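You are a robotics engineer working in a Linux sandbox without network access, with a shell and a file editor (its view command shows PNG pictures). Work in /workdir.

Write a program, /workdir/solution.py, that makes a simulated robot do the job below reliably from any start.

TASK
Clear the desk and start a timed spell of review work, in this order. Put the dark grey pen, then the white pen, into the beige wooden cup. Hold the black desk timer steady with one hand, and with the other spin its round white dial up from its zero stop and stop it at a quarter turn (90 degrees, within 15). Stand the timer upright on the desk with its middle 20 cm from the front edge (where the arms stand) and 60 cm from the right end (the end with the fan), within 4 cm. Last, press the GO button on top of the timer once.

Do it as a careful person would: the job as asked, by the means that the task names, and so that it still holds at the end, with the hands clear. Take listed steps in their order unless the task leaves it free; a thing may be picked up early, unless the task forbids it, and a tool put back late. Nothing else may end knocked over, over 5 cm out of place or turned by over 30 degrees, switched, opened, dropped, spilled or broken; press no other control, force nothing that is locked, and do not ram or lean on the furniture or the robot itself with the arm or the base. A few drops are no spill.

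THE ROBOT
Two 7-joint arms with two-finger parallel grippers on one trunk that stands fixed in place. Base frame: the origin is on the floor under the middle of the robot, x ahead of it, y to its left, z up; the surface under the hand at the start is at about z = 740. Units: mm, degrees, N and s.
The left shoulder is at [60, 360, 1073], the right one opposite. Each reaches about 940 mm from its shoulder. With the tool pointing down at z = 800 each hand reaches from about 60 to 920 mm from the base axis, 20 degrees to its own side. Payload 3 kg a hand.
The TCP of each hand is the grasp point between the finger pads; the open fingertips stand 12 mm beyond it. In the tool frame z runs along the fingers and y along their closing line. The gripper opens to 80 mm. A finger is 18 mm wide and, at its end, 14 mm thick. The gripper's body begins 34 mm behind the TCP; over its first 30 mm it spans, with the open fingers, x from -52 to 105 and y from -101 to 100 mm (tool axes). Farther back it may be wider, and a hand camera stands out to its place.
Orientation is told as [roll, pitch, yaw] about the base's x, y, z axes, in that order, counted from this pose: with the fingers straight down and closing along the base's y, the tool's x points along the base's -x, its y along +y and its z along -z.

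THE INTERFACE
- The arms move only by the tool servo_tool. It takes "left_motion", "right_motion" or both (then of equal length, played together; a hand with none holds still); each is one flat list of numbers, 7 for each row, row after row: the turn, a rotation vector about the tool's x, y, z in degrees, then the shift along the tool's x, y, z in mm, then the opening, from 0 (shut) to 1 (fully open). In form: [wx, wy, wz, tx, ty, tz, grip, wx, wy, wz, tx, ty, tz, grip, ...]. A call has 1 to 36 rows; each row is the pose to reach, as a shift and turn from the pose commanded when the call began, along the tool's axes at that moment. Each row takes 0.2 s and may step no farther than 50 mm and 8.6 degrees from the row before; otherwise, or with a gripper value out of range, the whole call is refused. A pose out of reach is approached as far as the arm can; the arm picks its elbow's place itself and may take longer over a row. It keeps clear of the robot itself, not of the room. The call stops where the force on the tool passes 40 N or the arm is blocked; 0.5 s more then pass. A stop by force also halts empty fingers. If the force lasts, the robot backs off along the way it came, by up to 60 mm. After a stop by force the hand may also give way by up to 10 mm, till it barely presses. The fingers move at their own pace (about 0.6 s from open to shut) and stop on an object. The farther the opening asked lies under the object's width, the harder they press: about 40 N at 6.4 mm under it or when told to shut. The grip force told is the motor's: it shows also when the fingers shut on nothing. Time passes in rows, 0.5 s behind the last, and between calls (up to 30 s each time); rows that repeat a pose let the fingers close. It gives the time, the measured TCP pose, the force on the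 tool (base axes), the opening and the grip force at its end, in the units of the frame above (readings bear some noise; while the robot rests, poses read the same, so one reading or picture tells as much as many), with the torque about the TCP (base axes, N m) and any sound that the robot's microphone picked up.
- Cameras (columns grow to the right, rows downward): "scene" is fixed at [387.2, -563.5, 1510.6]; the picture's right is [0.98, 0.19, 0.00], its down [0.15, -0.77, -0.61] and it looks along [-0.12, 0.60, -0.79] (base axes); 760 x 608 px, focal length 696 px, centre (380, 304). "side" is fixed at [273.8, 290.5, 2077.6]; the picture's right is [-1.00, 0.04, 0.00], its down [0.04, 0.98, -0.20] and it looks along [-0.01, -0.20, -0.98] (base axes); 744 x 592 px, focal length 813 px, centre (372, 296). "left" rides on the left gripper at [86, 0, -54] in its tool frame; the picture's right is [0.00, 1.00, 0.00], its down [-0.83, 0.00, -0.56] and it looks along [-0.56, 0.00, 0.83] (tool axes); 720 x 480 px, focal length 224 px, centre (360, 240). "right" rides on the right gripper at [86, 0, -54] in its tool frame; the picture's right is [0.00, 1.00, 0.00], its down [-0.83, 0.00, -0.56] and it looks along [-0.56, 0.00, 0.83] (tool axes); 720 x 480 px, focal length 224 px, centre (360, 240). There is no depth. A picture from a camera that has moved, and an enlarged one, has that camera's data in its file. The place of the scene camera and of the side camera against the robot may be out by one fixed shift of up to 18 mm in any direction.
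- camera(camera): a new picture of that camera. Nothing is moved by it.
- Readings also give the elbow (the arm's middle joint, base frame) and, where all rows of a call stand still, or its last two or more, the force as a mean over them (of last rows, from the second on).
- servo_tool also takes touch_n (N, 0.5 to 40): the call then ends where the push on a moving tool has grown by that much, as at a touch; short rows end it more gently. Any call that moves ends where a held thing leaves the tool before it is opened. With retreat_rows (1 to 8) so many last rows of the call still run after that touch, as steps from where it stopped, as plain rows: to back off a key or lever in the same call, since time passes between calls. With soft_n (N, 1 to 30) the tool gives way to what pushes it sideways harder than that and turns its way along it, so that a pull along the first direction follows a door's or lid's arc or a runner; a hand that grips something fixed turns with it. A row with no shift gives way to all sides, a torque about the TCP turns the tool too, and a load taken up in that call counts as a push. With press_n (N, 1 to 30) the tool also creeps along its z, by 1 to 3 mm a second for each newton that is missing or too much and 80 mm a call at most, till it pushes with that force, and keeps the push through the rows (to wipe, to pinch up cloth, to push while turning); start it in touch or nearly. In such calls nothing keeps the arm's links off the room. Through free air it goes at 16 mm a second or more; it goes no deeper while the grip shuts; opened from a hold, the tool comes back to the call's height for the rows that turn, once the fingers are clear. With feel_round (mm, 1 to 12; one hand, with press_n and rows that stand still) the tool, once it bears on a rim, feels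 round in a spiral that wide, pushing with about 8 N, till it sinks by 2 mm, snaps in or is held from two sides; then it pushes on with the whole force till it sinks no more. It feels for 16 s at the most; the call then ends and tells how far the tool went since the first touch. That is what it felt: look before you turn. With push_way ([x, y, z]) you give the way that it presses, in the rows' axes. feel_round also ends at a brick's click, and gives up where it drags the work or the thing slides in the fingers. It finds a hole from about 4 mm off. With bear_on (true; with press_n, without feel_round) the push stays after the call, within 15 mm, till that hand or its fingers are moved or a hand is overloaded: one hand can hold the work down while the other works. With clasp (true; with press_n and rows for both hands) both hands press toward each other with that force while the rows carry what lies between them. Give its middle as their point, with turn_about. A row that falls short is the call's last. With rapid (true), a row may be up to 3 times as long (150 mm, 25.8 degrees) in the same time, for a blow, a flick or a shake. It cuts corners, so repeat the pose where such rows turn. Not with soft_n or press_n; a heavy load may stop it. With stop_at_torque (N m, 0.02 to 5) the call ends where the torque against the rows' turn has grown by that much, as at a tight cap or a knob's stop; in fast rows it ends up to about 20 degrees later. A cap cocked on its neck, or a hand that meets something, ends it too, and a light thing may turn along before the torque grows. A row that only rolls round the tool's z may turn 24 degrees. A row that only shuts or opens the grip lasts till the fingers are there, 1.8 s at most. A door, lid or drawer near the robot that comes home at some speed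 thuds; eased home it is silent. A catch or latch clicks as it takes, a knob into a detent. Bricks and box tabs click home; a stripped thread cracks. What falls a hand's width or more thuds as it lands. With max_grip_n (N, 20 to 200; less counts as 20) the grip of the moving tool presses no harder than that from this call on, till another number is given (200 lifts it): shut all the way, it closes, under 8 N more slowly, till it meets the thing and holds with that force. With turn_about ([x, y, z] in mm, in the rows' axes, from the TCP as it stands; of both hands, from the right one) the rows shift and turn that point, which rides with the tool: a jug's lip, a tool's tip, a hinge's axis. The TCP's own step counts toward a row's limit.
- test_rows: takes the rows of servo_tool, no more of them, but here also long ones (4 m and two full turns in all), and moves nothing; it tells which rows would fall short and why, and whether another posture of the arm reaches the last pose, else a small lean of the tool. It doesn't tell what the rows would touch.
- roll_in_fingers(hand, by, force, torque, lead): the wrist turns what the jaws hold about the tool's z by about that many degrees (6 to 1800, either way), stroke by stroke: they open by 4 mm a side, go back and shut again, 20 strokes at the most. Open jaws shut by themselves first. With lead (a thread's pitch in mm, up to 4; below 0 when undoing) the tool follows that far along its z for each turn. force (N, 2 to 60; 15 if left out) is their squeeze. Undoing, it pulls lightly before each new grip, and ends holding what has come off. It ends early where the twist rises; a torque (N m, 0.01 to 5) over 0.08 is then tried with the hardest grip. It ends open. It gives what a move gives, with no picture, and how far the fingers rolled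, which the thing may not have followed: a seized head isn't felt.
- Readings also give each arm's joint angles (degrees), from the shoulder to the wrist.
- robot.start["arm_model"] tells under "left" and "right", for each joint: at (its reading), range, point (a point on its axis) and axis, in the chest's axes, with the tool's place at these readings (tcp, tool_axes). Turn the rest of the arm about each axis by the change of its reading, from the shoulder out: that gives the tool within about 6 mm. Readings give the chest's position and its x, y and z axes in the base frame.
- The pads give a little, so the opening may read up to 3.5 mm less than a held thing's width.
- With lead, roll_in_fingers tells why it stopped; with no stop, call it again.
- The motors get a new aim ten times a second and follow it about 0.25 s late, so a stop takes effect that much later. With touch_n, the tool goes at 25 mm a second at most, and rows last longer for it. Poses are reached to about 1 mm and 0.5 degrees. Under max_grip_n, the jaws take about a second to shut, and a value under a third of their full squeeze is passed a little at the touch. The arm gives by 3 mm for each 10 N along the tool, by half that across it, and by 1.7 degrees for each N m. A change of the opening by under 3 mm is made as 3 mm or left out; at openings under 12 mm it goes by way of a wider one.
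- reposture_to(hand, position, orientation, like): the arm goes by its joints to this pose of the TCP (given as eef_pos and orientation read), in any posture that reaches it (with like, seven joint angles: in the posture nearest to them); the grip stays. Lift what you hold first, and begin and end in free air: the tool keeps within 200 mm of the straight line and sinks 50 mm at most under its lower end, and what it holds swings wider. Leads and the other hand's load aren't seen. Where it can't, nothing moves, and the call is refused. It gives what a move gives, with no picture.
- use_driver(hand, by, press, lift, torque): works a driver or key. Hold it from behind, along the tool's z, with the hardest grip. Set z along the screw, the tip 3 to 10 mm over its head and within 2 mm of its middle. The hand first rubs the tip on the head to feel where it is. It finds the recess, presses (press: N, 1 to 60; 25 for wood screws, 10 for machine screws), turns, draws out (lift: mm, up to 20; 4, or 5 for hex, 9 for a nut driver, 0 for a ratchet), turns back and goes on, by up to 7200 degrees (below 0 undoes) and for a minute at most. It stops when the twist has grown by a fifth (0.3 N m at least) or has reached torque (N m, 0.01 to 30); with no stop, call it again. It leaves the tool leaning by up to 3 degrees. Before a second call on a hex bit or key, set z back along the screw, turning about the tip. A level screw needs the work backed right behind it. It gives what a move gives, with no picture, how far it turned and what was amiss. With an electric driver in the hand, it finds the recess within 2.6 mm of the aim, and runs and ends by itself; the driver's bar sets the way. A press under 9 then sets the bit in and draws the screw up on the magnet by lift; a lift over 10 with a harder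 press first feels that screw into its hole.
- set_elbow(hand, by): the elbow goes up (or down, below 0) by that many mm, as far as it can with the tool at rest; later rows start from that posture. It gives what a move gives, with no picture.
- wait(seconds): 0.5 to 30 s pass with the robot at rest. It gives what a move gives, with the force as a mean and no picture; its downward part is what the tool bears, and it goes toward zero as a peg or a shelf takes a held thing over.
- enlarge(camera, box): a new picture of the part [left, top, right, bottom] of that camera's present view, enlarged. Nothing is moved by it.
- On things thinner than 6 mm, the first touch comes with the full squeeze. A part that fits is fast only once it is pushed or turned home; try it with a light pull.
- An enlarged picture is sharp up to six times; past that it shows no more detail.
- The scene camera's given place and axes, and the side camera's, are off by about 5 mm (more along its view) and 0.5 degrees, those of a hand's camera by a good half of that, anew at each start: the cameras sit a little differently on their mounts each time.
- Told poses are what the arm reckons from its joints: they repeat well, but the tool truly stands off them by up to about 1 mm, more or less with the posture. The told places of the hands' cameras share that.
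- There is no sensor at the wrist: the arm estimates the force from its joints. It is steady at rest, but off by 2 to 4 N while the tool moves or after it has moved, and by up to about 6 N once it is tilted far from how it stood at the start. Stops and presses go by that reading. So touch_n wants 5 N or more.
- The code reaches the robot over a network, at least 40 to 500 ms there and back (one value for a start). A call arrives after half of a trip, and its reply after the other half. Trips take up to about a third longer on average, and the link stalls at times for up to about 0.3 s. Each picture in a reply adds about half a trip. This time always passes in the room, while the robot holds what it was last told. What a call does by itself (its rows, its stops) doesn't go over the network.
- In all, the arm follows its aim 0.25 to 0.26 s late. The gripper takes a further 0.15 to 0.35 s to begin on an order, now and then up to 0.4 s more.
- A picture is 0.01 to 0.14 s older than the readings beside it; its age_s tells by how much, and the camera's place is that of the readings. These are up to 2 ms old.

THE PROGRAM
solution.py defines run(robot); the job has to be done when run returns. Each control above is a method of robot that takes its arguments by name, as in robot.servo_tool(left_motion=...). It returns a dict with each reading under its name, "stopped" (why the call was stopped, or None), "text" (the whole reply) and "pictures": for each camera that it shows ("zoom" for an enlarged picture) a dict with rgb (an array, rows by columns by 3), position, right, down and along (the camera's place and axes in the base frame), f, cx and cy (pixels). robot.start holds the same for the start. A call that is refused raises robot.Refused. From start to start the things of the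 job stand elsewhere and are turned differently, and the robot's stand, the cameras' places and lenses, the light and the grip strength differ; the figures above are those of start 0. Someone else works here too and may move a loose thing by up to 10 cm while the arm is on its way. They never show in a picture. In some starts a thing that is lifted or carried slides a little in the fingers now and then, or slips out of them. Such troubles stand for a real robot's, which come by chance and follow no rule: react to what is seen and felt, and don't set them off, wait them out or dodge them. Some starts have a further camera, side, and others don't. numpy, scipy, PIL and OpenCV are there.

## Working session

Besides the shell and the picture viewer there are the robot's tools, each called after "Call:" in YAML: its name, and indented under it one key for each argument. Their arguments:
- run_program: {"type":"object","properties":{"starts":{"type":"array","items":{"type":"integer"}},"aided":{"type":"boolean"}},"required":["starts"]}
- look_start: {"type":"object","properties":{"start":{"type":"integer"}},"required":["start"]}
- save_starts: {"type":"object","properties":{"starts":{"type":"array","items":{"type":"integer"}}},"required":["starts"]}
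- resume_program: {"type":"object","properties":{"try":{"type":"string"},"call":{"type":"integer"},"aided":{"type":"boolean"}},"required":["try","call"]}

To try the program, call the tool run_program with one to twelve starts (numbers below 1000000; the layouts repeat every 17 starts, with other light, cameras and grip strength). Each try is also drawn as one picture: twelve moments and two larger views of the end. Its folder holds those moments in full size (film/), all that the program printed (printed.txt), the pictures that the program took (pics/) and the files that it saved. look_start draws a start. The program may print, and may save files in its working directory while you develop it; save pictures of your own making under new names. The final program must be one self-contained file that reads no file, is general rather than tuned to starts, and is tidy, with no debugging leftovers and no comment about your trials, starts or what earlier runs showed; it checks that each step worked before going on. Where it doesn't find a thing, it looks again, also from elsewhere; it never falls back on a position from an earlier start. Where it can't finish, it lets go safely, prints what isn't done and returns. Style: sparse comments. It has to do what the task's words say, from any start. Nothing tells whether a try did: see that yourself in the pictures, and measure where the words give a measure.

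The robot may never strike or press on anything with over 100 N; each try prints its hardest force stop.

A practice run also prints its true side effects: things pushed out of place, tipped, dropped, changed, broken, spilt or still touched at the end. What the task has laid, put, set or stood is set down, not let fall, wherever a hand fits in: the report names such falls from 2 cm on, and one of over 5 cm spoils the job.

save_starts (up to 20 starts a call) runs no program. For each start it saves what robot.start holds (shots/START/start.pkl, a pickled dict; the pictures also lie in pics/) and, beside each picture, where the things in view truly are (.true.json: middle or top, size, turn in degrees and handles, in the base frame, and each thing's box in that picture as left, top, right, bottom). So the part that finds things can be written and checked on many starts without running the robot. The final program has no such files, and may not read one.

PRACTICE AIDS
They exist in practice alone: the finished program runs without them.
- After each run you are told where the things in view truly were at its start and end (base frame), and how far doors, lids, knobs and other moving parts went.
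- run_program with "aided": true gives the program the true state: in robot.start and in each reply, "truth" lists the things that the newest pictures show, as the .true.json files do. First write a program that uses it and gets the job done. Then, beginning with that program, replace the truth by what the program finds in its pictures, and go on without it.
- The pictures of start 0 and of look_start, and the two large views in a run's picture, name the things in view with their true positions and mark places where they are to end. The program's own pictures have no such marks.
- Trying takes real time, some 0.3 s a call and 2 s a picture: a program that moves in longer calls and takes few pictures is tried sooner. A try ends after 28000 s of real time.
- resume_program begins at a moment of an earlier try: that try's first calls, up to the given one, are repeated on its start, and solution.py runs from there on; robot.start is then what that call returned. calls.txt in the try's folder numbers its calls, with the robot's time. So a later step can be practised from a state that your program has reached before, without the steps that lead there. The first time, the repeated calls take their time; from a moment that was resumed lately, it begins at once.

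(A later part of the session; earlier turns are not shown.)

```bash
cd /workdir/dev; cat c_vision.py
```

```text
# ---------------------------------------------------------------- sight

class View:
    """A picture from a hand's camera, scaled so that the desk is 1, with NaN where that hand hides the room."""

    def __init__(self, picture, arm):
        self.tool = arm.tool
        self.place = picture['position'] + self.tool[:3, :3] @ arm.camera_error
        self.axes = np.column_stack([picture['right'], picture['down'], picture['along']])
        self.f, self.centre = picture['f'], np.array([picture['cx'], picture['cy']]) - 0.5
        self.rgb = (picture['rgb'] / arm.white).astype(np.float32)
        self.light = self.rgb.mean(2)
        self.tone = np.log(self.light + 0.1)
        self.whole = self.tone.copy()
        self.warmth = (self.rgb[..., 0] - self.rgb[..., 2]) / (self.light + 0.15)
        boxes = hand_boxes(arm.gap)
        for parts in (boxes[[0, 2]], boxes[[1, 3]], [[[-21, 21], [-102, 102], [-60, -34]]]):
            self.hide(apply(self.tool, np.vstack([box_skin(box, 1e3) for box in parts])), 2)

    def project(self, points):
        local = (points - self.place) @ self.axes
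        return self.centre + self.f * local[..., :2] / np.maximum(local[..., 2:], 1)

    def hide(self, points, margin):
        mask = np.zeros(self.light.shape, np.uint8)
        cv2.fillConvexPoly(mask, cv2.convexHull(np.clip(self.project(points), -3e4, 3e4).round().astype(np.int32)), 1)
        mask = cv2.dilate(mask, np.ones((2 * margin + 1,) * 2, np.uint8)) > 0
        self.light[mask] = self.tone[mask] = self.warmth[mask] = np.nan

    def sample(self, channel, points):
        spots = self.project(points).astype(np.float32).reshape(-1, points.shape[-2], 2)
        return cv2.remap(getattr(self, channel), spots, None, cv2.INTER_LINEAR, borderValue=np.nan).reshape(points.shape[:-1])

    def steps(self, channel, outline, poses, width):
        """For each pose of a thing, by how much the picture's inside exceeds its outside along the outline."""
        points, normals = outline
        width = np.maximum(width, 1.2 / self.f * (apply(poses[len(poses) // 2], points) - self.place) @ self.axes[:, 2:])
        inner, outer = (self.sample(channel, (points + way * width * normals) @ poses[:, :3, :3].transpose(0, 2, 1)
                                    + poses[:, None, :3, 3]) for way in (-1, 1))
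        return inner - outer


def first(items):
    return items[0]


def mean_seen(values, axis=-1, least=1):
    seen = np.isfinite(values)
    return np.where(seen, values, 0).sum(axis) / np.maximum(seen.sum(axis), least)


def polygon_outline(corners, eye, count):
    """Evenly spaced points on an open polygon as seen from the eye, and their normals to its left."""
    arc = np.concatenate([[0], np.cumsum(np.linalg.norm(np.diff(unit(corners - eye), axis=0), axis=1) + 1e-9)])
    marks = np.linspace(0, arc[-1], count + 1)
    points = np.column_stack([np.interp(marks, arc, column) for column in corners.T])
    middles = (points[1:] + points[:-1]) / 2
    return middles, unit(np.cross(np.diff(points, axis=0), middles - eye))


def convex(cloud):
    def outline(eye):
        local = (cloud - eye) @ frame(cloud.mean(0) - eye, [0.3, 0.5, 0.8])
        hull = cv2.convexHull(np.float32(local[:, :2] / np.maximum(local[:, 2:], 1)), returnPoints=False)[:, 0]
        return polygon_outline(cloud[[*hull, hull[0]]], eye, 100)
    return outline


def moves(reach, count):
    """A grid of small motions within these limits: turns about x, y, z, then shifts along them."""
    grid = np.stack(np.meshgrid(*[np.linspace(-r, r, count if r else 1) for r in reach], indexing='ij'), -1).reshape(-1, 6)
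    poses = np.tile(np.eye(4), (len(grid), 1, 1))
    poses[:, :3, :3], poses[:, :3, 3] = Rot.from_rotvec(grid[:, :3], degrees=True).as_matrix(), grid[:, 3:]
    return poses


def fit(views, channel, outline, worth, T, reach, pivot=np.eye(4), count=7, widest=9):
    """Moves a thing, coarse to fine, till its outline lies on edges; returns the edges' mean worth and the pose."""
    reach = np.array(reach, float)
    while True:
        poses = T @ pivot @ moves(reach, count) @ np.linalg.inv(pivot)
        width = 1.6 * reach[3:].max() / (count - 1)
        steps = np.hstack([view.steps(channel, outline(apply(np.linalg.inv(T), view.place)), poses, min(width, widest))
                           for view in views])
        scores = mean_seen(worth(steps), least=0.3 * steps.shape[1])
        T = poses[np.argmax(scores)]
        if width < 0.25:
            return scores.max(), T
        reach *= 2.8 / (count - 1)


PAD = np.array([[8.7, 41, 9.8], [8.7, 50, 9.8], [8.7, 50.2, -5.4], [8.7, 49, -5.4], [-8.7, 49, -5.4], [-8.7, 41, -5.4]])


def camera_error(view):
    """By how much the camera is off its told place, from where it sees the black pads of the open fingers."""
    def outline(eye):
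        sides = polygon_outline(PAD, eye, 50), polygon_outline(PAD[::-1] * [1, -1, 1], eye, 50)
        return np.concatenate(sides, 1)
    T = fit([view], 'whole', outline, lambda step: np.tanh(-step), view.tool, [0, 0, 0, 9, 9, 9], count=11)[1]
    return -difference(view.tool, T)[1]


class Desk:
    def __init__(self, front, end):
        self.front, self.end = front, end
        self.goal = np.array([front + GOAL_FROM_FRONT, end + GOAL_FROM_END, DESK])

    def grid(self, step, height, depth=400):
        xs, ys = self.front + np.arange(step, depth, step), np.arange(self.end + step, 800, step)
        return np.stack(np.broadcast_arrays(xs[:, None], ys, DESK + height), -1)


def find_edge(views, start, out, along):
    """Distance from a place on the desk to the first long straight edge in the direction `out`."""
    distances = np.arange(0, 520, 1.)
    profiles = []
    for slant in np.radians(np.arange(-3, 3.1, 0.5)):
        points = start + distances[:, None, None] * out + along[:, None] * (np.cross(UP, out) + slant * out)
        steps = [ndimage.gaussian_filter1d(view.sample('light', points), 2, axis=0, order=1) for view in views]
        profiles.append(np.max([np.median(np.nan_to_num(np.abs(step)), 1) for step in steps], 0))
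    strength = np.max(profiles, 0)
    rise = np.argmax(strength > 0.012)
    return distances[rise + np.argmax(strength[rise:rise + 10])] if rise else None


def find_desk(views):
    """The x of the desk's front edge and the y of its right end."""
    inside = np.array([560., 0., DESK])
    front = find_edge(views, inside, np.array([-1., 0., 0.]), np.arange(-450, 451, 6.))
    if front is not None:
        end = find_edge(views, inside - [front - 110, 380, 0], np.array([0., -1., 0.]), np.arange(-100, 101, 3.))
        if end is not None:
            return Desk(inside[0] - front, -380 - end)


def peaks(scores, places, count, apart_cells):
    scores = np.nan_to_num(scores, nan=-9)
    tops = np.argwhere(scores == ndimage.maximum_filter(scores, 2 * apart_cells + 1))
    return [places[tuple(top)] for top in sorted(tops, key=lambda top: -scores[tuple(top)])[:count]]


def footprints(views, desk, channel, sign, size):
    """Likely places of a thing that is high in this channel (or low, with sign -1), from its foot to some way up."""
    layers = [np.fmin.reduce([sign * view.sample(channel, desk.grid(5, z)) for view in views]) for z in (8, 22, 36)]
    blob = np.minimum.reduce(layers)
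    blob = np.where(np.isfinite(blob), blob, np.nanmedian(blob))
    return peaks(ndimage.gaussian_filter(blob, size / 20), desk.grid(5, 0), 5, 8)


def rounded_box(box, radius):
    ball = unit(box_skin([[-1, 1]] * 3, 0.6)) * radius
    corners = box_skin(box + [radius, -radius], 1e3)
    return np.vstack([corner + ball[(ball * (corner - box.mean(1)) >= 0).all(1)] for corner in corners])


TIMER_OUTLINE = convex(rounded_box(TIMER_BOX, TIMER_ROUNDING))
CUP_OUTLINE = convex(np.vstack([ring(CUP_RADIUS, z, 48) for z in (1, CUP_HEIGHT - 1)]))
DIAL_FACE = DIAL + np.vstack([ring(r, 0, 12) for r in (15, 20)])[:, [0, 2, 1]]
BUTTON_FACE = BUTTON + np.vstack([ring(r, 0, 12) for r in (3, 6, 9)])


def fit_timer(views, T, reach, **options):
    return fit(views, 'light', TIMER_OUTLINE, lambda step: np.tanh(-2 * step), T, reach, **options)


def fit_cup(views, place, reach):
    score, T = fit(views, 'warmth', CUP_OUTLINE, lambda step: np.tanh(5 * step), shift(place), [0, 0, 0, reach, reach, 0])
    return score, T[:3, 3]


def marks_seen(views, T):
    """Above 0 where the timer is seen to bear its dial and its GO ring as this pose has them, below 0 where not."""
    total = 0
    for view in views:
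        for points, normal, light, weight in ((DIAL_FACE, [0, -1, 0], 0.4, 1), (BUTTON_FACE, UP, 0.2, 2)):
            facing = unit(apply(np.linalg.inv(T), view.place) - points[0]) @ normal
            total += weight * max(0, facing - 0.2) * mean_seen(np.minimum(view.sample('light', apply(T, points)), 0.7) - light)
    return total


def find_timer(views, desk):
    """How well the timer is seen, and its pose, be it upright, flat or on end."""
    rests = np.eye(4), shift(0, 41.5, 22.5) @ spin('x', 90), shift(41.5, 0, 62.5) @ spin('y', -90)
    score, T = max((fit_timer(views, standing(place, yaw) @ rest, [0, 0, 30, 24, 24, 0], pivot=np.linalg.inv(rest))
                    for place in footprints(views, desk, 'light', -1, 60) for rest in rests for yaw in (0, 60, 120)), key=first)
    ways = [T] if T[2, 2] > 0.9 else [T, T @ shift(0, 0, TIMER_SIZE[2]) @ spin('y', 180)]
    return score, max((way @ spin('z', turn) for way in ways for turn in (0, 180)), key=lambda T: marks_seen(views, T))


def find_cup(views, desk):
    return max((fit_cup(views, place, 20) for place in footprints(views, desk, 'warmth', 1, 60)), key=first)


def find_clutter(views, desk):
    """Points of the dark or coloured things that stand on the desk, and of a fence before its crowded back."""
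    for view in views:
        view.foreign = cv2.dilate(np.float32((view.light < 0.5) | (np.abs(view.warmth) > 0.3)), np.ones((3, 3)))
    points, solid = [], True
    for height in range(14, 130, 14):
        grid = desk.grid(12, height, WORK_DEPTH)
        solid &= np.all([view.sample('foreign', grid) > 0.5 for view in views], 0)
        points.append(grid[solid])
    fence = [desk.grid(45, height, WORK_DEPTH + 1)[-1] for height in range(20, 260, 45)]
    return np.vstack(points + fence)


def pen_outline(pen, count=60):
    """The pen's frame: origin in its middle, x toward the clicker. Points on the two sides come in mirrored order."""
    profile = np.array([[0, .06, 0], [11, .56, 0], [25.5, 1, 0], [pen.length - 9.5, 1, .3], [pen.length - 7.5, .6, .6],
                        [pen.length - 1.2, .6, .2], [pen.length, 0, .4]])
    places, (radii, bulges) = profile[:, 0] - pen.length / 2, profile[:, 1:].T * pen.width / 2

    def outline(eye):
        axis = np.outer(places + bulges * np.abs(places - eye[0]) / np.hypot(*eye[1:]), [1, 0, 0])
        side = np.outer(radii, unit(np.cross([1, 0, 0], eye)))
        return np.concatenate([polygon_outline(axis - side, eye, count), polygon_outline((axis + side)[::-1], eye, count)], 1)
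    return outline


def fit_lying_pen(view, pen, T, reach):
    def worth(step):
        worths = np.tanh((-2 if pen.dark else 7) * step)
        cone = np.r_[:5, -5:0]
        worths[:, cone] = np.abs(worths[:, cone])
        return worths
    score, T = max((fit([view], 'tone', pen_outline(pen), worth, standing(T[:3, 3], bearing(T[:3, 0]) + turn, pen.width / 2),
                        reach, count=15, widest=2) for turn in (0, 180)), key=first)
    too_pale = pen.dark and mean_seen(view.sample('light', segment(*pen_ends(pen, T)))) > 0.68
    return 0 if too_pale else score, T


def fit_held_pen(view, pen, grip, lifted):
    """Tool pose in the frame of a gripped pen. Once lifted, it turns about the pads more readily than it slides."""
    slope = np.abs(ndimage.gaussian_filter(np.log(view.rgb + 0.1), (1, 0.7, 0), order=(0, 1, 0))).max(2)
    view.crest = slope / (ndimage.maximum_filter1d(slope, 7) + 0.01)

    def agreement(poses, near, low=-np.inf, high=np.inf):
        scores = []
        for girth in (0.88, 0.94, 1, 1.06):
            points = pen_outline(pen._replace(width=pen.width * girth), 140)(apply(np.linalg.inv(near), view.place))[0]
            points = points[(points[:, 0] > low) & (points[:, 0] < high)]
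            crests = view.sample('crest', points @ poses[:, :3, :3].transpose(0, 2, 1) + poses[:, None, :3, 3])
            scores.append(mean_seen(crests * crests[:, ::-1], least=len(points)))
        return np.max(scores, 0)

    if lifted:
        slides, turns = [a.ravel() for a in np.meshgrid(np.arange(-24, 25, 2), np.arange(-50, 51))]
        costs = 0.06 * (slides != 0) + 0.05 * ((turns != 0) | (slides != 0)) + 0.002 * np.abs(slides) + 0.001 * np.abs(turns)
    else:
        slides = np.arange(-20, 20.1, 0.5)
        turns, costs = 0 * slides, 0.004 * np.abs(slides)
    pads = apply(grip, [0, 0, 4]) * [1, 0, 0]
    options = np.array([shift(pads) @ spin('y', turn) @ shift([slide, 0, 0] - pads) for slide, turn in zip(slides, turns)])
    best = T = view.tool @ np.linalg.inv(grip)
    for reach in (1, 0.3):
        poses = best @ moves([0, 0, 3.5 * reach, 0, 4.5 * reach, 0], 31)
        aligned = poses[agreement(poses, best).argmax()]
        T = aligned @ np.linalg.inv(best) @ T
        parts = {}, {'high': 24 - pen.length / 2}, {'low': pen.length / 2 - 13}
        scores = np.mean([agreement(T @ options, aligned, **part) for part in parts], 0)
        k = np.argmax(scores - costs)
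        best = T @ options[k]
    return scores[k], np.linalg.inv(best) @ view.tool


def streaks(views, desk):
    """Poses of the pen-sized streaks that stand out most from a smooth desk."""
    step = 2.5
    grid = desk.grid(step, 5)
    cells = np.stack(np.mgrid[-42:43, -42:43], -1) * step
    yaws = np.arange(0, 180, 6)
    scores = np.zeros((len(yaws), *grid.shape[:2]), np.float32)
    for view in views:
        light = view.sample('light', grid)
        light[:3] = light[:, :3] = np.nan
        slopes = np.nan_to_num([ndimage.gaussian_filter(light, 1, order=order, truncate=2) for order in ((1, 0), (0, 1))])
        for score, along in zip(scores, heading(yaws)[:, :2]):
            across = np.float32([-along[1], along[0]])
            lengthwise, sideways = np.abs(cells @ along), np.abs(cells @ across)
            distance = np.hypot(np.maximum(lengthwise - 60, 0), sideways)
            thread, band, around = (kernel / kernel.sum() for kernel in (
                np.maximum(0, step - sideways) * (lengthwise < 52), (sideways < 9) & (lengthwise < 4), (distance > 20) & (distance < 42)))
            inside = cv2.filter2D(np.abs(cv2.filter2D(np.tensordot(across, slopes, 1), -1, thread)), -1, band)
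            np.maximum(score, inside / (cv2.filter2D(np.hypot(*slopes), -1, around) + 0.006), out=score)
    found = np.dstack([grid[..., :2], yaws[scores.argmax(0)]])
    return [standing(best, best[2]) for best in peaks(scores.max(0), found, 6, 10)]


def fit_held_timer(view, grip):
    """Tool pose in the frame of the held timer."""
    T = view.tool @ np.linalg.inv(grip)
    found = [fit_timer([view], T, reach, pivot=shift(grip[:3, 3])) for reach in ([0, 6, 0, 6, 3, 6], [0, 24, 0, 24, 0, 24])]
    score, T = fit_timer([view], max(found, key=first)[1], [1.5, 3, 1.5, 3, 3, 3], pivot=shift(grip[:3, 3]), count=4)
    return score, np.linalg.inv(T) @ view.tool


def fit_dial(views, T, reach):
    """How well the dial's disc is seen, and the timer's pose that suits it."""
    disc = convex(np.vstack([DIAL + ring(DIAL_RADIUS, y, 48)[:, [0, 2, 1]] for y in (0, 4)]))
    return fit(views, 'light', disc, lambda step: np.tanh(3 * step), T, [0, 0, 0, *reach], count=9)


def dial_angle(views, T):
    """Where the dial's orange mark stands, in degrees clockwise from the top; None if it is not seen."""
    angles = np.arange(-30, 330, 0.5)
    spokes = DIAL + heading(angles)[:, None, [1, 2, 0]] * np.linspace(14.5, 20.5, 7)[:, None]
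    orange = np.max([mean_seen(view.sample('warmth', apply(T, spokes))) for view in views], 0)
    orange = ndimage.gaussian_filter1d(orange - np.median(orange), 4, mode='wrap')
    return angles[np.argmax(orange)] if orange.max() > 0.1 else None


def fit_pen_in_cup(view, pen, cup):
    """How much of this pen is seen in the cup from above, and its ends from the middle of the cup's foot."""
    floor = np.vstack([np.zeros(3), ring(8, 0, 6), ring(15, 0, 12), ring(22, 0, 18)]) + CUP_FLOOR * UP
    mouth = np.vstack([ring(8, 0, 12), ring(15, 0, 24), ring(22, 0, 72)]) + CUP_HEIGHT * UP
    feet = np.repeat(floor, len(mouth), 0)
    axes = unit(np.tile(mouth, (len(floor), 1)) - feet)
    points = cup + feet[:, None] + axes[:, None] * np.linspace(45, pen.length - 12, 24)[:, None]
    across = np.cross(axes[:, None], unit(points - view.place))
    extent = np.linalg.norm(across, axis=2)

    def likeness(by):
        light, warmth = (view.sample(channel, points + by * pen.width * across / extent[..., None]) for channel in ('light', 'warmth'))
        return np.clip((0.35 - warmth) / 0.2, 0, 1) * np.clip((0.7 - light if pen.dark else light - 0.4) / 0.15, 0, 1)

    inside = np.minimum(likeness(-0.25), likeness(0.25))
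    evidence = inside * (1.2 - np.minimum(likeness(-0.8), likeness(0.8))) - 0.4 * (1 - inside)
    scores = np.nan_to_num(evidence * extent).mean(1)
    k = np.argmax(scores)
    return scores[k], feet[k] + np.outer([0, pen.length], axes[k])
```

```bash
cd /workdir/dev; sed -n 1,330p d_job.py
```

```text
# ---------------------------------------------------------------- the job

def pen_grip(pen, lying, toward, end, lean):
    """Tool pose that pinches a lying pen near one end, fingertips on the desk, with the other end about `toward`."""
    along = lying[:3, 0] * np.sign(lying[:3, 0] @ toward)
    s, c = np.sin(np.radians(lean)), np.cos(np.radians(lean))
    place = lying[:3, 3] - along * (pen.length / 2 - end)
    return pose([*place[:2], DESK + 12 * c + 9 * s + 0.6], frame(along * s - UP * c, along))


def held_ends(pen, grip):
    """The far and the near end of a held pen, in the tool's frame."""
    return pen_ends(pen, np.linalg.inv(grip))[::1 if grip[0, 3] > 0 else -1]


def bounds(ends):
    return np.column_stack([ends.min(0) - 5, ends.max(0) + 5])


def timer_grip(at, lean, camera_side):
    """Tool pose, in the timer's frame, that holds it from above and beside the dial."""
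    return pose([at, 0, 60], frame([-np.sin(np.radians(lean)), 0, -np.cos(np.radians(lean))], [-camera_side, 0, 0]))


def knob_grip(roll, away=0):
    """Tool pose, in the timer's frame, on the knob; rolls from 0 to 90 keep it off the holding hand."""
    return pose([DIAL[0], KNOB_FRONT - 1 - away, DIAL[2]], frame([0, 1, 0], [0, 0, -1])) @ spin('z', roll + 5)


def button_touch(yaw, side):
    """Tool pose, in the timer's frame, with a corner of the shut fingers on the button, which is narrower than they."""
    return pose(BUTTON, frame(-UP, heading(yaw))) @ spin('y', 16) @ spin('x', 14 * side) @ shift(8, -12 * side, -12)


def camera_pose(place, target, yaw):
    """Tool pose that puts the hand's camera at this place, with the target in the free part of its picture."""
    return pose(place, frame(np.subtract(target, place), heading(yaw) + 0.01 * UP)) @ spin('y', 14) @ shift(-CAMERA)


def carry_path(A, B, height, long_way):
    """Poses of the timer from A to B, upright and at a height over the desk in between."""
    turn = wrap(bearing(B[:3, 0]) - bearing(A[:3, 0]))
    if long_way:
        turn -= np.copysign(360, turn)
    way = [standing(A[:2, 3] + part * (B[:2, 3] - A[:2, 3]), bearing(A[:3, 0]) + part * turn, height)
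           for part in np.linspace(0, 1, 13)]
    return [A, between(A, way[0], 0.5), *way, between(way[-1], B, 0.5), B]


def merit(room, ease):
    """Worth of a plan by its clearance and its ease; minus infinity where either is too small."""
    return min(room, 25) + min(ease, 25) if room >= 6 and ease >= 6 else -np.inf


class Job:
    def __init__(self, robot):
        self.robot = robot
        self.readings = dict(robot.start)
        self.arms = [Arm(robot, side, self.readings) for side in ('left', 'right')]
        self.desk = self.cup = self.timer = None
        self.clutter = np.zeros((0, 3))
        self.lying, self.in_cup = {}, {}
        self.dial_set = self.started = False
        self.tried = Counter()
        self.setbacks = 0

    def other(self, arm):
        return self.arms[1 - self.arms.index(arm)]

    def park_pose(self, arm):
        return pose([340, 720 * arm.sign, DESK + 400], HAND_DOWN)

    def obstacles(self, *without):
        found = [self.clutter] + [segment(*pen_ends(pen, T)) for pen, T in self.lying.items() if pen not in without]
        if self.timer is not None and 'timer' not in without:
            found.append(apply(self.timer, TIMER_SKIN))
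        if self.cup is not None and 'cup' not in without:
            found.append(self.cup + CUP_SKIN)
            found += [self.cup + segment(*ends) for ends in self.in_cup.values()]
        return np.vstack(found)

    def body(self, arm):
        balls = arm.links(arm.joints)[0][:, None] + 68 * unit(box_skin([[-1, 1]] * 3, 1.5))
        return np.vstack([apply(arm.tool, hand_skin(arm.gap, 20)), *balls])

    def travel(self, arm, goal, posture=None, load=(), without=(), mm=40):
        """Swings the arm to a pose, over whatever stands in the way."""
        if posture is None:
            postures, ease = arm.chain.track([[goal]])
            if ease[0] < 0:
                raise Failed('that place is out of reach')
            posture = postures[0, 0]
        postures = np.linspace(arm.joints, posture, 25)
        path = arm.chain.forward(postures)[0]
        path[0], path[-1] = arm.tool, goal
        obstacles = np.vstack([self.obstacles(*without), self.body(self.other(arm))])
        rooms = [arm.room([T], [q], obstacles, arm.opening, load) for T, q in ((path[0], postures[0]), (goal, posture))]
        for floor in DESK + np.arange(0, 420, 40):
            raised = [shift(0, 0, max(0, floor - T[2, 3])) @ T for T in path]
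            lifted = np.array([arm.chain.inverse(np.array(raised), postures, 6)[0]])[0]
            if arm.room(raised, lifted, obstacles, arm.opening, load) >= min(25, min(rooms) - 3):
                break
        else:
            raise Failed('there is no clear way')
        stopped = arm.follow([*raised, goal], mm=mm)
        if stopped not in (None, 'the arm fell short'):
            raise Failed(f'the {arm.side} arm was stopped: {stopped}')
        if stopped:
            self.reposture(arm, goal, posture)
        elif goal[2, 3] > DESK + 330 and np.linalg.norm(arm.elbow(arm.joints) - arm.elbow(posture)) > 200:
            with suppress(self.robot.Refused):
                self.reposture(arm, goal, posture)

    def reposture(self, arm, goal, posture):
        """Where the rows lead the arm into a dead end, it goes by its joints, high over the desk."""
        arm.rise(max(0, DESK + 330 - arm.tool[2, 3]))
        high = shift(0, 0, max(0, DESK + 330 - goal[2, 3])) @ goal
        angles = Rot.from_matrix(high[:3, :3] @ HAND_DOWN).as_euler('xyz', degrees=True)
        self.readings.update(self.robot.reposture_to(hand=arm.side, position=high[:3, 3].tolist(),
                                                     orientation=angles.tolist(), like=posture.tolist()))
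        arm.go(goal)

    def park(self, arm):
        if apart(arm.tool, self.park_pose(arm))[0] > 20:
            self.travel(arm, self.park_pose(arm), mm=48)

    def best_path(self, arms, paths, gap, without):
        """Of these short paths, the one that suits one of the arms best: the arm, the path and its first posture."""
        obstacles = self.obstacles(*without)
        plans = [(merit(arm.room(path, q, obstacles, gap), ease) - np.abs(q[0] - arm.joints).max() / 30, arm, path, q[0])
                 for arm in arms for path, q, ease in zip(paths, *arm.chain.track(paths)) if ease >= 6]
        best = max(plans, key=first, default=(-np.inf,))
        if best[0] == -np.inf:
            raise Failed('no hand gets there')
        return best[1:]

    def visit(self, paths, gap, *without):
        arm, path, posture = self.best_path(self.arms, np.array(paths), gap, without)
        self.park(self.other(arm))
        arm.opening = gap
        self.travel(arm, path[0], posture)
        return arm, path

    # ------------------------------------------------------------ looking over the desk

    def hide_things(self, view):
        view.hide(apply(self.timer, TIMER_SKIN), 4)
        for points in (CUP_SKIN, *[np.vstack(ends[:, None] + ring(12, 0, 6)) for ends in self.in_cup.values()]):
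            view.hide(self.cup + points, 4)

    def find_pens(self, views, pens):
        """Takes a close look at each likely streak, till the pens are plainly seen."""
        best = {pen: (pen.least_score, None) for pen in pens}
        for T in streaks(views, self.desk) if pens else ():
            points = segment(*pen_ends(GREY_PEN, T))
            sights = [np.isfinite(view.sample('light', points)).mean() / np.linalg.norm(view.place - T[:3, 3]) for view in views]
            view = self.arms[np.argmax(sights)].look_closely(T[:3, 3], 110)
            self.hide_things(view)
            best = {pen: max(best[pen], fit_lying_pen(view, pen, T, [0, 0, 9, 30, 14, 0]), key=first) for pen in pens}
            if all(best[pen][0] > pen.least_score + 0.12 for pen in pens):
                break
        return {pen: T for pen, (_, T) in best.items() if T is not None}

    def look_over_desk(self):
        places = dict(zip(self.arms, LOOKOUTS[self.setbacks % len(LOOKOUTS)]))
        for arm in sorted(self.arms, key=lambda arm: arm.sign * arm.tool[1, 3]):
            if arm.load is None:
                arm.opening = 80
            self.travel(arm, pose(places[arm], HAND_DOWN), mm=48)
        views = [arm.look() for arm in self.arms]
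        self.desk = self.desk or find_desk(views)
        if self.desk is None:
            raise Failed("the desk's edges are not seen")
        return views

    def survey(self):
        """Finds the timer, the cup, the pens on the desk and what else stands about."""
        views = self.look_over_desk()
        (timer_seen, timer), (cup_seen, cup) = find_timer(views, self.desk), find_cup(views, self.desk)
        if timer_seen < 0.35 or cup_seen < 0.32:
            raise Failed('the timer or the cup is not seen')
        self.timer, self.cup = timer, cup
        for view in views:
            self.hide_things(view)
        if not any(arm.load for arm in self.arms):
            self.lying = self.find_pens(views, [pen for pen in PENS if pen not in self.in_cup])
            for view in views:
                for pen, T in self.lying.items():
                    view.hide(pen_ends(pen, T), 6)
            self.clutter = find_clutter(views, self.desk)

    # ------------------------------------------------------------ pens

    def pen_grips(self, pen, ends, leans):
        """Free grips on the lying pen, best first: score, arm, the grip's figures and the posture above it."""
        lying = self.lying[pen]
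        obstacles = self.obstacles(pen)
        options = [(way * lying[:3, 0], end, lean) for way in (1, -1) for end in ends for lean in leans]
        paths = np.array([[shift(0, 0, z) @ pen_grip(pen, lying, *option) for z in (70, 35, 0)] for option in options])
        plans = []
        for arm in self.arms:
            for (toward, end, lean), path, q, ease in zip(options, paths, *arm.chain.track(paths)):
                if ease >= 6:
                    score = merit(arm.room(path, q, obstacles, 28), ease) - abs(lean - 30) / 3 - end / 3
                    score += arm.sign * (lying[1, 3] + self.cup[1]) / 50 - 12 * self.tried[pen, arm.side, toward[0] > 0]
                    plans.append((score, arm, (toward, end, lean), q[0]))
        return sorted((plan for plan in plans if plan[0] > -np.inf), key=first, reverse=True)

    def plan_pen(self, pen):
        """Best grip from which the pen can go into the cup, or None."""
        lying = self.lying[pen]
        best = (-np.inf,)
        for score, arm, option, q in self.pen_grips(pen, (24, 32), (40, 30, 18, 5)):
            if score + 60 > best[0]:
                grip = np.linalg.inv(lying) @ pen_grip(pen, lying, *option)
                score += min(60, self.plan_insertion(arm, held_ends(pen, grip))[0])
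                if score > best[0]:
                    best = score, arm, option, q
        return best[1:] or None

    def plan_insertion(self, arm, ends):
        """Best way into the cup for a pen whose low and top end lie so in the hand: score, path and first posture."""
        axis = unit(ends[0] - ends[1])
        lowest = np.clip(CUP_HEIGHT + 27 - ends[0] @ axis, CUP_FLOOR + 4, CUP_FLOOR + 16)
        others = np.vstack([np.zeros((0, 3)), *[segment(*other, 3) for other in self.in_cup.values()]])
        offsets = np.vstack([np.zeros(3), ring(11, 0, 8)])
        slacks, paths = [], []
        for azimuth in range(0, 360, 20):
            for tilt in (8, 16):
                down = -heading(azimuth) * np.sin(np.radians(tilt)) - UP * np.cos(np.radians(tilt))
                turn = frame(down, heading(azimuth)) @ frame(axis, UP).T
                heights = np.linspace(155, lowest, 37)
                ways = offsets[:, None] + 65 * UP + np.outer(heights - 65, down / down[2])
                rooms = [min(CUP_INNER - 5 - np.linalg.norm(way[heights < CUP_HEIGHT, :2], axis=1).max(),
                             nearest(way, others) - 9) for way in ways]
                slacks.append(min(max(rooms), 12))
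                paths.append([pose(self.cup + tip - turn @ ends[0], turn) for tip in ways[np.argmax(rooms), [0, 13, 24, 36]]])
        obstacles = np.vstack([self.obstacles('cup'), self.cup + others])
        bonuses = 1.6 * np.array(slacks)
        if not self.in_cup:
            # The pen will lean away from the hand, so either hand should be able to come the same way next.
            bonuses += np.minimum(self.other(arm).chain.track(np.array(paths)[:, -1:])[1] - 25, 0) / 2
        best = -np.inf, None, None
        for bonus, path, q, ease in zip(bonuses, paths, *arm.chain.track(paths)):
            if merit(25, ease) + bonus > best[0]:
                room = min(arm.room(path, q, obstacles, 26), 2 * arm.room(path[-1:], q[-1:], self.cup + CUP_SKIN, 26))
                if merit(room, ease) + bonus > best[0]:
                    best = merit(room, ease) + bonus, path, q[0]
        return best

    def check_pen(self, arm, pen, reach):
        score, lying = fit_lying_pen(arm.look(), pen, self.lying[pen], reach)
        if score < 0.8 * pen.least_score or np.linalg.norm(lying[:3, 3] - self.lying[pen][:3, 3]) > 1.3 * reach[3]:
            raise Failed(f'the {pen.name} is not where it was')
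        self.lying[pen] = lying

    def take_pen(self, pen, arm, option, posture):
        self.tried[pen, arm.side, option[0][0] > 0] += 1
        self.park(self.other(arm))
        arm.opening = 28
        self.travel(arm, shift(0, 0, 70) @ pen_grip(pen, self.lying[pen], *option), posture)
        self.check_pen(arm, pen, [0, 0, 7, 18, 10, 0])
        arm.go(shift(0, 0, 25) @ pen_grip(pen, self.lying[pen], *option))
        self.check_pen(arm, pen, [0, 0, 4, 10, 4, 0])
        goal = pen_grip(pen, self.lying[pen], *option)
        arm.follow([shift(0, 0, 15) @ goal, shift(0, 0, 5) @ goal], mm=5, touch_n=5)
        if arm.tool[2, 3] < goal[2, 3] + 7:
            arm.follow([shift(0, 0, -2.5) @ goal], mm=1.5, touch_n=5)
        if arm.tool[2, 3] > goal[2, 3] + 4:
            raise Failed('the hand met something above the pen')
        arm.rise(0.7)
        arm.grip(0)
        if not arm.holds(pen.width - 1):
            raise Failed('the fingers missed the pen')
        meant = np.linalg.inv(self.lying[pen]) @ arm.tool
        score, grip = fit_held_pen(arm.look(), pen, meant, lifted=False)
        if score < 0.15 or abs(grip[0, 3] - meant[0, 3]) > 12:
            raise Failed('the pen was caught in the wrong place')
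        arm.load = pen, grip
        del self.lying[pen]
        arm.go(shift(0, 0, 100) @ arm.tool, mm=25)

    def pen_shifted(self, arm):
        """Sees anew how the pen sits in the hand."""
        pen, was = arm.load
        if not arm.holds(pen.width - 1):
            raise Slipped('the pen is no longer in the fingers')
        score, grip = fit_held_pen(arm.look(), pen, was, lifted=True)
        if score > 0.15:
            arm.load = pen, grip
        return np.linalg.norm(held_ends(*arm.load)[0] - held_ends(pen, was)[0]) > 5

    def cup_in(self, view):
        """The cup's place as this view shows it, or None if it is not where it was."""
        score, cup = fit_cup([view], self.cup, 12)
        return cup if score > 0.15 and np.linalg.norm(cup - self.cup) < 12 else None

    def insert_pen(self, arm):
        """One try at lowering the held pen to the cup's floor; tells whether it stands there."""
        self.pen_shifted(arm)
        ends = held_ends(*arm.load)
        _, path, posture = self.plan_insertion(arm, ends)
        if path is None:
            raise Failed('there is no way into the cup')
        self.travel(arm, path[0], posture, bounds(ends), mm=30)
        if self.pen_shifted(arm):
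            return False
        path = shift(path[0][:3, :3] @ (ends[0] - held_ends(*arm.load)[0])) @ np.array(path)
        for goal, leeway in zip(path[1:], (4, 4, 12)):
            arm.follow([goal], mm=5, touch_n=5)
            if apart(arm.tool, goal)[0] > leeway or self.cup_in(arm.look()) is None:
                break
        else:
            return True
        arm.go(path[0], mm=20)
        self.survey()
        return False

    def lay_pen_down(self, arm):
        """Lays the held pen in the open."""
        self.pen_shifted(arm)
        pen, grip = arm.load
        obstacles = self.obstacles()
        spots = [self.desk.goal + [x, y, 0] for x in (-100, -50) for y in range(-300, 401, 50)]
        spots.sort(key=lambda spot: np.linalg.norm(spot - arm.tool[:3, 3]) / 5 - min(nearest(spot[None], obstacles), 200))
        tools = [standing(spot, yaw, pen.width / 2) @ grip for spot in spots[:4] for yaw in range(0, 360, 30)]
        sunk = max(0, DESK - apply(tools[0], hand_skin(arm.gap))[:, 2].min())
        paths = np.array([[shift(0, 0, sunk + z) @ T for z in (60, 8, -2)] for T in tools])
        _, path, posture = self.best_path([arm], paths, 28, ())
        self.park(self.other(arm))
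```

```bash
cd /workdir/dev; sed -n 331,650p d_job.py; cat build.sh; cat z_log.py
```

```text
        self.travel(arm, path[0], posture, bounds(held_ends(pen, grip)), mm=30)
        arm.go(path[1], mm=15)
        arm.follow([path[2]], mm=1.5, touch_n=5)
        arm.grip(28)
        arm.load = None
        arm.rise(80)

    def free_pen(self, pen):
        """A pen that can't be taken by an end is laid elsewhere first, or the timer is moved from beside it."""
        grips = self.pen_grips(pen, (18, 30, 45, 60), (50, 35, 20, 0))
        if grips:
            self.take_pen(pen, *grips[0][1:])
            self.lay_pen_down(grips[0][1])
        else:
            self.move_timer_from(self.lying[pen][:3, 3])

    def look_into_cup(self, pen):
        unseen = np.outer([CUP_FLOOR, CUP_FLOOR + pen.length], UP)
        self.in_cup[pen] = unseen
        try:
            arm, _ = self.visit([[camera_pose(self.cup + 270 * UP, self.cup, yaw)] for yaw in range(0, 360, 45)], 80)
        finally:
            del self.in_cup[pen]
        view = arm.look_closely(self.cup + CUP_HEIGHT * UP, 80)
        cup = self.cup_in(view)
        if cup is None:
            raise Failed('the cup is not where it was')
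        score, ends = fit_pen_in_cup(view, pen, cup)
        if score < 0.12:
            raise Failed(f'the {pen.name} is not in the cup')
        self.in_cup[pen] = ends

    def put_in_cup(self, pen):
        """Tells whether the pen is in the cup now."""
        self.survey()
        if pen in self.lying:
            plan = self.plan_pen(pen)
            if plan is None:
                self.free_pen(pen)
                return False
            self.take_pen(pen, *plan)
            arm = plan[0]
            if not any(self.insert_pen(arm) for _ in range(5)):
                raise Failed('the pen does not go in')
            arm.grip(26)
            arm.load = None
            arm.go(arm.tool @ shift(0, 0, -45), mm=15)
            arm.rise(90)
        self.look_into_cup(pen)
        return True

    # ------------------------------------------------------------ timer

    def plan_stations(self, turner, obstacles):
        """Poses of the timer, tipped back just over the desk, at which this hand can turn the dial; best first."""
        goal = self.desk.goal
        stations = [standing(goal + [x, y, 0], 90 + turner.sign * (90 + swing), 26) @ spin('x', -40)
                    for x in (-100, -50, 0) for y in (-200, -100, 0, 100, 200, 300) for swing in (-40, -20, 0, 20, 40, 60)
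                    if np.hypot(x, y) > 80]
        grips = [knob_grip(90, 70), knob_grip(45, 70), knob_grip(0, 70), *[knob_grip(roll) for roll in (0, 22, 45, 68, 90)]]
        paths = np.array([[station @ grip for grip in grips] for station in stations])
        postures, eases = turner.chain.track(paths)
        plans = []
        for station, path, q, ease in zip(stations, paths, postures, eases):
            if ease >= 10:
                score = merit(turner.room(path, q, obstacles, 40), ease) - np.linalg.norm(station[:2, 3] - goal[:2]) / 40
                if score > -np.inf:
                    plans.append((score, station, q[0]))
        return sorted(plans, key=lambda plan: -plan[0])

    def plan_carry(self, arm, grip, start, ends, obstacles, posture=None):
        """Best way to carry the timer to one of these poses: score, the timer's path and the postures."""
        options = [(end, height, long_way) for end in range(len(ends)) for height in (20, 170) for long_way in (False, True)]
        routes = [carry_path(start, ends[end], height, long_way) for end, height, long_way in options]
        postures, eases = arm.chain.track(np.array(routes) @ grip, posture)
        best = -np.inf, None, None, None
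        for (end, height, long_way), route, q, ease in zip(options, routes, postures, eases):
            cost = height / 6 + 4 * long_way + end / 4
            if merit(25, ease) - cost > best[0]:
                rooms = [box_distance(np.array([TIMER_BOX, DIAL_BOX]), apply(np.linalg.inv(T), obstacles)) for T in route]
                room = min(min(rooms[3:]) + 5, rooms[0] + 15, arm.room(np.array(route) @ grip, q, obstacles, 60))
                if merit(room, ease) - cost > best[0]:
                    best = merit(room, ease) - cost, end, route, q
        return best

    def rest_poses(self, yaw):
        return [standing(self.desk.goal + by, yaw + turn) for by in (np.zeros(3), *ring(18, 0, 4)) for turn in (0, 30, -30, 70, -70)]

    def plan_timer(self):
        obstacles = self.obstacles('timer')
        best = (-np.inf,)
        for holder in self.arms:
            stations = self.plan_stations(self.other(holder), obstacles)[:24]
            for at, lean, camera_side in [(*hold, side) for hold in ((35, 20), (41, 0)) for side in (1, -1)] if stations else ():
                grip = timer_grip(at, lean, camera_side)
                path = [shift(0, 0, z) @ self.timer @ grip for z in (90, 45, 0)]
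                postures, ease = holder.chain.track([path])
                score = merit(holder.room(path, postures[0], obstacles, 76), ease[0]) + lean / 5 + 2 * camera_side
                if score == -np.inf:
                    continue
                there, k, route, q = self.plan_carry(holder, grip, self.timer, [s[1] for s in stations], obstacles, postures[0, -1])
                if route is None:
                    continue
                rests = self.rest_poses(bearing(route[-1][:3, 0]))[:5]
                score += there + stations[k][0] + max(0, self.plan_carry(holder, grip, route[-1], rests, obstacles, q[-1])[0])
                if score > best[0]:
                    best = score, holder, grip, postures[0, 0], stations[k][1:]
        return best[1:] or None

    def check_timer(self, arm):
        score, timer = fit_timer([arm.look()], self.timer, [0, 0, 9, 15, 15, 0])
        if score < 0.28 or apart(timer, self.timer)[0] > 13:
            raise Failed('the timer is not where it was')
        self.timer = timer

    def timer_shifted(self, arm):
        """Sees anew how the timer sits in the hand."""
        if not arm.holds(TIMER_SIZE[1]):
            raise Slipped('the timer is no longer in the fingers')
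        was = arm.load[1]
        score, grip = fit_held_timer(arm.look(), was)
        distance, angle = apart(was, grip)
        shifted = score > 0.4 and (distance > 6 or angle > 4)
        arm.load = 'timer', grip if shifted else was
        self.timer = arm.tool @ np.linalg.inv(arm.load[1])
        return shifted

    def carry(self, arm, ends):
        """Takes the held timer to the best of these poses, or to above it if it is on the desk."""
        grip = arm.load[1]
        for posture in (arm.joints, None):
            route = self.plan_carry(arm, grip, arm.tool @ np.linalg.inv(grip), ends, self.obstacles('timer'), posture)[2]
            if route is not None:
                break
        else:
            raise Failed('there is no way to carry the timer')
        end = shift(0, 0, max(0, DESK + 20 - route[-1][2, 3])) @ route[-1]
        arm.go(*[T @ grip for T in (*route[1:-2], end)], mm=20, degrees=5)
        for _ in range(3):
            if not self.timer_shifted(arm):
                break
            arm.go(end @ arm.load[1], mm=10, degrees=3)

    def take_timer(self, arm, grip, posture):
        self.park(self.other(arm))
        arm.opening = 76
        self.travel(arm, shift(0, 0, 90) @ self.timer @ grip, posture)
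        self.check_timer(arm)
        arm.go(shift(0, 0, 42) @ self.timer @ grip, mm=20)
        self.check_timer(arm)
        arm.go(shift(0, 0, 38) @ self.timer @ grip, self.timer @ grip, mm=5, touch_n=5)
        self.check_timer(arm)
        if apart(arm.tool, self.timer @ grip)[0] > 7:
            raise Failed('the timer is not between the fingers as it should be')
        arm.grip(TIMER_SIZE[1] - 6)
        if not arm.holds(TIMER_SIZE[1]):
            raise Failed('the fingers missed the timer')
        arm.load = 'timer', grip
        self.timer_shifted(arm)

    def set_down_timer(self, arm):
        for _ in range(3):
            if self.timer[2, 2] < 0.99:
                arm.follow([standing(self.timer[:3, 3], bearing(self.timer[:3, 0]), 20) @ arm.load[1]], mm=10, degrees=4)
                self.timer_shifted(arm)
            arm.follow([shift(0, 0, DESK - 6 - self.timer[2, 3]) @ arm.tool], mm=4, touch_n=6)
            self.timer_shifted(arm)
            if apply(self.timer, TIMER_SKIN)[:, 2].min() < DESK + 4:
                break
        arm.grip(76)
        arm.load = None
        arm.rise(90)

    def move_timer_from(self, place):
        plan = self.plan_timer()
        if plan is None or np.linalg.norm(self.timer[:3, 3] - place) > 220:
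            raise Failed('the pen cannot be taken where it lies')
        obstacles = np.vstack([self.obstacles('timer'), place])
        spots = [self.desk.goal + [-50, y, 0] for y in range(-300, 401, 50)]
        spots.sort(key=lambda spot: np.linalg.norm(spot - self.timer[:3, 3]) / 5 - min(nearest(spot[None], obstacles), 230))
        self.take_timer(*plan[:3])
        self.carry(plan[0], [standing(spot, bearing(self.timer[:3, 0]) + turn) for spot in spots[:4] for turn in (0, 45, -45)])
        self.set_down_timer(plan[0])

    def read_dial(self, views, reach):
        """The timer's pose as the dial's disc shows it, and the dial's angle."""
        score, timer = fit_dial(views, self.timer, reach)
        angle = dial_angle(views, timer)
        if score < 0.35 or angle is None:
            raise Failed('the dial is not seen')
        return timer, angle

    def turn_dial(self, holder, turner, posture):
        turner.opening = 40
        self.travel(turner, self.timer @ knob_grip(90, 130), posture)
        for _ in range(4):
            self.timer_shifted(holder)
            views = []
            for roll in (90, 0):
                turner.go(self.timer @ knob_grip(roll, 70))
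                views.append(turner.look_closely(apply(self.timer, DIAL), 60))
            timer, angle = self.read_dial(views, [10, 10, 10])
            if abs(angle - DIAL_GOAL) < 6:
                break
            turn = np.clip(DIAL_GOAL - angle, -90, 92)
            roll = max(0, -turn)
            turner.go(timer @ knob_grip(roll, 70), timer @ knob_grip(roll, 30))
            turner.go(timer @ knob_grip(roll), mm=5, touch_n=6)
            turner.grip(2 * KNOB_RADIUS - 4)
            if not turner.holds(2 * KNOB_RADIUS):
                raise Failed('the fingers missed the knob')
            turner.go(turner.tool @ spin('z', turn), degrees=4)
            turner.grip(40)
            turner.go(turner.tool @ shift(0, 0, -70), mm=20)
        else:
            raise Failed('the dial does not come to its mark')
        self.dial_set = True
        turner.go(turner.tool @ shift(0, 0, -60))
        self.park(turner)

    def set_timer(self):
        plan = self.plan_timer()
        if plan is None:
            raise Failed('the timer cannot be taken where it stands')
        holder, grip, posture, (station, turner_posture) = plan
        self.take_timer(holder, grip, posture)
        if not self.dial_set:
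            self.carry(holder, [station])
            if apart(grip, holder.load[1])[0] < 8:
                self.turn_dial(holder, self.other(holder), turner_posture)
        self.carry(holder, self.rest_poses(bearing(station[:3, 0])))
        self.set_down_timer(holder)

    def look_at_dial(self):
        arm, _ = self.visit([[self.timer @ camera_pose(DIAL + [0, -110, 120], DIAL, yaw)] for yaw in range(0, 360, 45)], 80)
        self.check_timer(arm)
        angle = self.read_dial([arm.look_closely(apply(self.timer, DIAL), 60)], [8, 0, 8])[1]
        self.dial_set = abs(angle - DIAL_GOAL) < 10

    def press_go(self):
        arm, path = self.visit([[shift(0, 0, z) @ self.timer @ button_touch(yaw, side) for z in (60, 0)]
                                for yaw in range(0, 360, 30) for side in (1, -1)], 0, 'timer')
        touch = np.linalg.inv(self.timer) @ path[-1]
        self.check_timer(arm)
        arm.go(shift(0, 0, 14) @ self.timer @ touch, mm=20)
        self.check_timer(arm)
        self.readings.pop('heard', None)
        arm.follow([shift(0, 0, z) @ self.timer @ touch for z in (10, -9)], mm=2, touch_n=10)
        self.started = 'click' in str(self.readings.get('heard'))
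        arm.rise(100)

    def in_place(self):
        return self.timer[2, 2] > 0.98 and np.linalg.norm((self.timer[:3, 3] - self.desk.goal)[:2]) < 27

    def tend_timer(self):
        """Does what the timer needs next; tells whether nothing was left to do."""
        self.survey()
        if self.timer[2, 2] < 0.98:
            raise Failed('the timer lies')
        if not (self.dial_set and self.in_place()):
            self.set_timer()
        elif not self.started:
            self.look_at_dial()
            if self.dial_set:
                self.press_go()
        else:
            return True
        return False

    # ------------------------------------------------------------ setbacks

    def put_down(self, arm):
        if arm.load[0] == 'timer':
            self.timer_shifted(arm)
            self.set_down_timer(arm)
        else:
            self.lay_pen_down(arm)

    def let_go(self):
        """Draws the free hand back, puts down what is held, and lifts both hands clear."""
        for arm in sorted(self.arms, key=lambda arm: arm.load is not None):
            if arm.load:
                with suppress(Failed, self.robot.Refused):
                    self.put_down(arm)
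            arm.load = None
            with suppress(Failed, self.robot.Refused):
                arm.grip(max(arm.opening, min(80, arm.gap + 20)))
                if arm.tool[2, 2] > -0.85:
                    arm.follow([arm.tool @ shift(0, 0, -70)], mm=20)
                arm.rise(max(0, DESK + 220 - arm.tool[2, 3]))

    def attempt(self, tries, step, *arguments):
        for _ in range(tries):
            try:
                if step(*arguments):
                    return True
            except (Failed, self.robot.Refused) as trouble:
                print(f'Setback: {trouble}.')
                self.setbacks += 1
                self.let_go()
        return False

    def undone(self):
        checks = {f'the {pen.name} into the cup': pen in self.in_cup for pen in PENS}
        checks['the dial to a quarter turn'] = self.dial_set
        checks['the timer to its place'] = self.timer is not None and self.in_place()
        checks['the press on GO'] = self.started
        return [name for name, done in checks.items() if not done]


def run(robot):
    job = Job(robot)
    if all(job.attempt(7, job.put_in_cup, pen) for pen in PENS):
        job.attempt(10, job.tend_timer)
    print('Not done: ' + ', '.join(job.undone()) + '.' if job.undone() else 'Done.')
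#!/bin/sh
# build.sh part... -> ../solution.py
cd /workdir/dev; : > ../solution.py
for p in "$@"; do cat $p >> ../solution.py; printf '\n\n' >> ../solution.py; done
import pickle, time
np.set_printoptions(precision=1, suppress=True, linewidth=200)
KNOWN = {}; COUNT = [0]; JOB = []
LOG = open('log.txt', 'w')
def log(*a): print(JOB[0].readings['clock'] if JOB else '', *a, file=LOG, flush=True)
def true_timer():
    t = KNOWN['desk timer']; c = np.array(t['centre'])
    z = -unit(KNOWN['timer start button']['axis']); y = unit(KNOWN['timer dial']['axis'])
    return pose(c - z * 41.7, frame(z, np.cross(y, z)))
def truth(f):
    try: return f()
    except KeyError: return ''
def terr(T): return truth(lambda: np.concatenate(difference(true_timer(), T)))
def perr(pen, T): return truth(lambda: np.r_[(T[:3, 3] - KNOWN['pen%d' % pen.length]['centre']) @ T[:3, :3], (bearing(T[:3, 0]) - KNOWN['pen%d' % pen.length]['yaw'] + 90) % 180 - 90])
def cerr(c): return truth(lambda: (c - KNOWN['wooden pen cup']['centre'])[:2])
class Spy:
    def __init__(self, robot): self.r = robot; self.start = robot.start; self.Refused = robot.Refused
    def __getattr__(self, name):
        def call(**k):
            o = getattr(self.r, name)(**k)
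            if name in ('camera', 'enlarge'):
                for t in o.get('truth', []): KNOWN[t['name'] + (str(int(t['size'][0])) if t['name'] == 'pen' else '')] = t
                import sys
                fr = sys._getframe(2)
                while fr.f_code.co_name.startswith('<'): fr = fr.f_back
                arm = [a for a in JOB[0].arms if a.side == k['camera']][0]
                d = dict(o['pictures'][arm.side if name == 'camera' else 'zoom'])
                d.update(truth=dict(KNOWN), tool=arm.tool, gap=arm.gap, side=arm.side, joints=[a.joints for a in JOB[0].arms], tools=[a.tool for a in JOB[0].arms], clutter=JOB[0].clutter, load=None if arm.load is None else (str(arm.load[0]), arm.load[1]), timer=JOB[0].timer, cup=JOB[0].cup, white=arm.white, error=arm.camera_error)
                COUNT[0] += 1; pickle.dump(d, open('q%03d_%s.pkl' % (COUNT[0], fr.f_code.co_name), 'wb'))
            elif o.get('stopped') and ('touch_n' not in k or 'changed by as' not in o['stopped']):
                log('STOP', name, o['stopped'][:70], k.get('touch_n'), [np.array(o[a + '_eef_pos']) for a in ('left', 'right') if a + '_motion' in k])
            if o.get('heard'): log('HEARD', o['heard'], k.get('touch_n'))
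            return o
        return call
def watch(name, show):
    f = globals()[name]
    def g(*a, **k):
        r = f(*a, **k); s = show(r, *a, **k)
        if s is not None: log('q%d' % COUNT[0], name, *s)
        return r
    globals()[name] = g
import sys
def caller(): return sys._getframe(3).f_code.co_name
watch('camera_error', lambda r, *a: [r])
watch('find_desk', lambda r, *a: [r and (r.front, r.end)])
watch('find_timer', lambda r, *a: ['%.2f' % r[0], r[1][:3, 3], round(bearing(r[1][:3, 0])), 'up %.1f' % r[1][2, 2], terr(r[1])])
watch('find_cup', lambda r, *a: ['%.2f' % r[0], r[1][:2], cerr(r[1])])
watch('find_clutter', lambda r, *a: [len(r)])
watch('fit_lying_pen', lambda r, v, pen, *a: [pen.length, '%.2f' % r[0], r[1][:2, 3], round(bearing(r[1][:3, 0])), perr(pen, r[1]) if r[0] > 0.25 else ''])
watch('fit_held_pen', lambda r, v, pen, was, lifted: ['%.2f' % r[0], held_ends(pen, r[1])[0] - held_ends(pen, was)[0], truth(lambda: np.linalg.inv(r[1])[:3, 3] - apply(np.linalg.inv(v.tool), KNOWN['pen%d' % pen.length]['centre']))])
watch('fit_cup', lambda r, v, was, reach: None if reach > 15 else ['%.2f' % r[0], (r[1] - was)[:2], cerr(r[1])])
watch('fit_timer', lambda r, v, was, reach, **k: None if k else ['%.2f' % r[0], np.array(apart(r[1], was)), terr(r[1])])
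watch('fit_held_timer', lambda r, v, was: ['%.2f' % r[0], np.array(apart(r[1], was)), terr(v.tool @ np.linalg.inv(r[1]))])
watch('fit_dial', lambda r, v, was, reach: ['%.2f' % r[0], difference(was, r[1])[1], terr(r[1])])
watch('dial_angle', lambda r, *a: [r, truth(lambda: KNOWN['timer dial']['now'])])
watch('fit_pen_in_cup', lambda r, v, pen, cup: ['%.2f' % r[0], r[1].round().tolist()])
def trace(name):
    f = getattr(Job, name)
    def g(job, *a, **k):
        log('>', name, *[x.side if isinstance(x, Arm) else x.name if isinstance(x, Pen) else x[1:] if isinstance(x, tuple) else '' for x in a])
        try: return f(job, *a, **k)
        except (Failed, job.robot.Refused) as e:
            if not hasattr(e, 'told'): e.told = log('TROUBLE', name, e, [x.tool[:3, 3] for x in job.arms], [x.gap for x in job.arms], [x.joints.round() for x in job.arms])
            raise
    setattr(Job, name, g)
for n in ('put_in_cup', 'take_pen', 'insert_pen', 'lay_pen_down', 'free_pen', 'look_into_cup', 'tend_timer', 'take_timer', 'carry', 'turn_dial', 'set_down_timer', 'look_at_dial', 'press_go', 'let_go', 'reposture', 'move_timer_from'): trace(n)
_init = Job.__init__
def init(job, robot): _init(job, Spy(robot)); JOB.append(job)
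Job.__init__ = init
```

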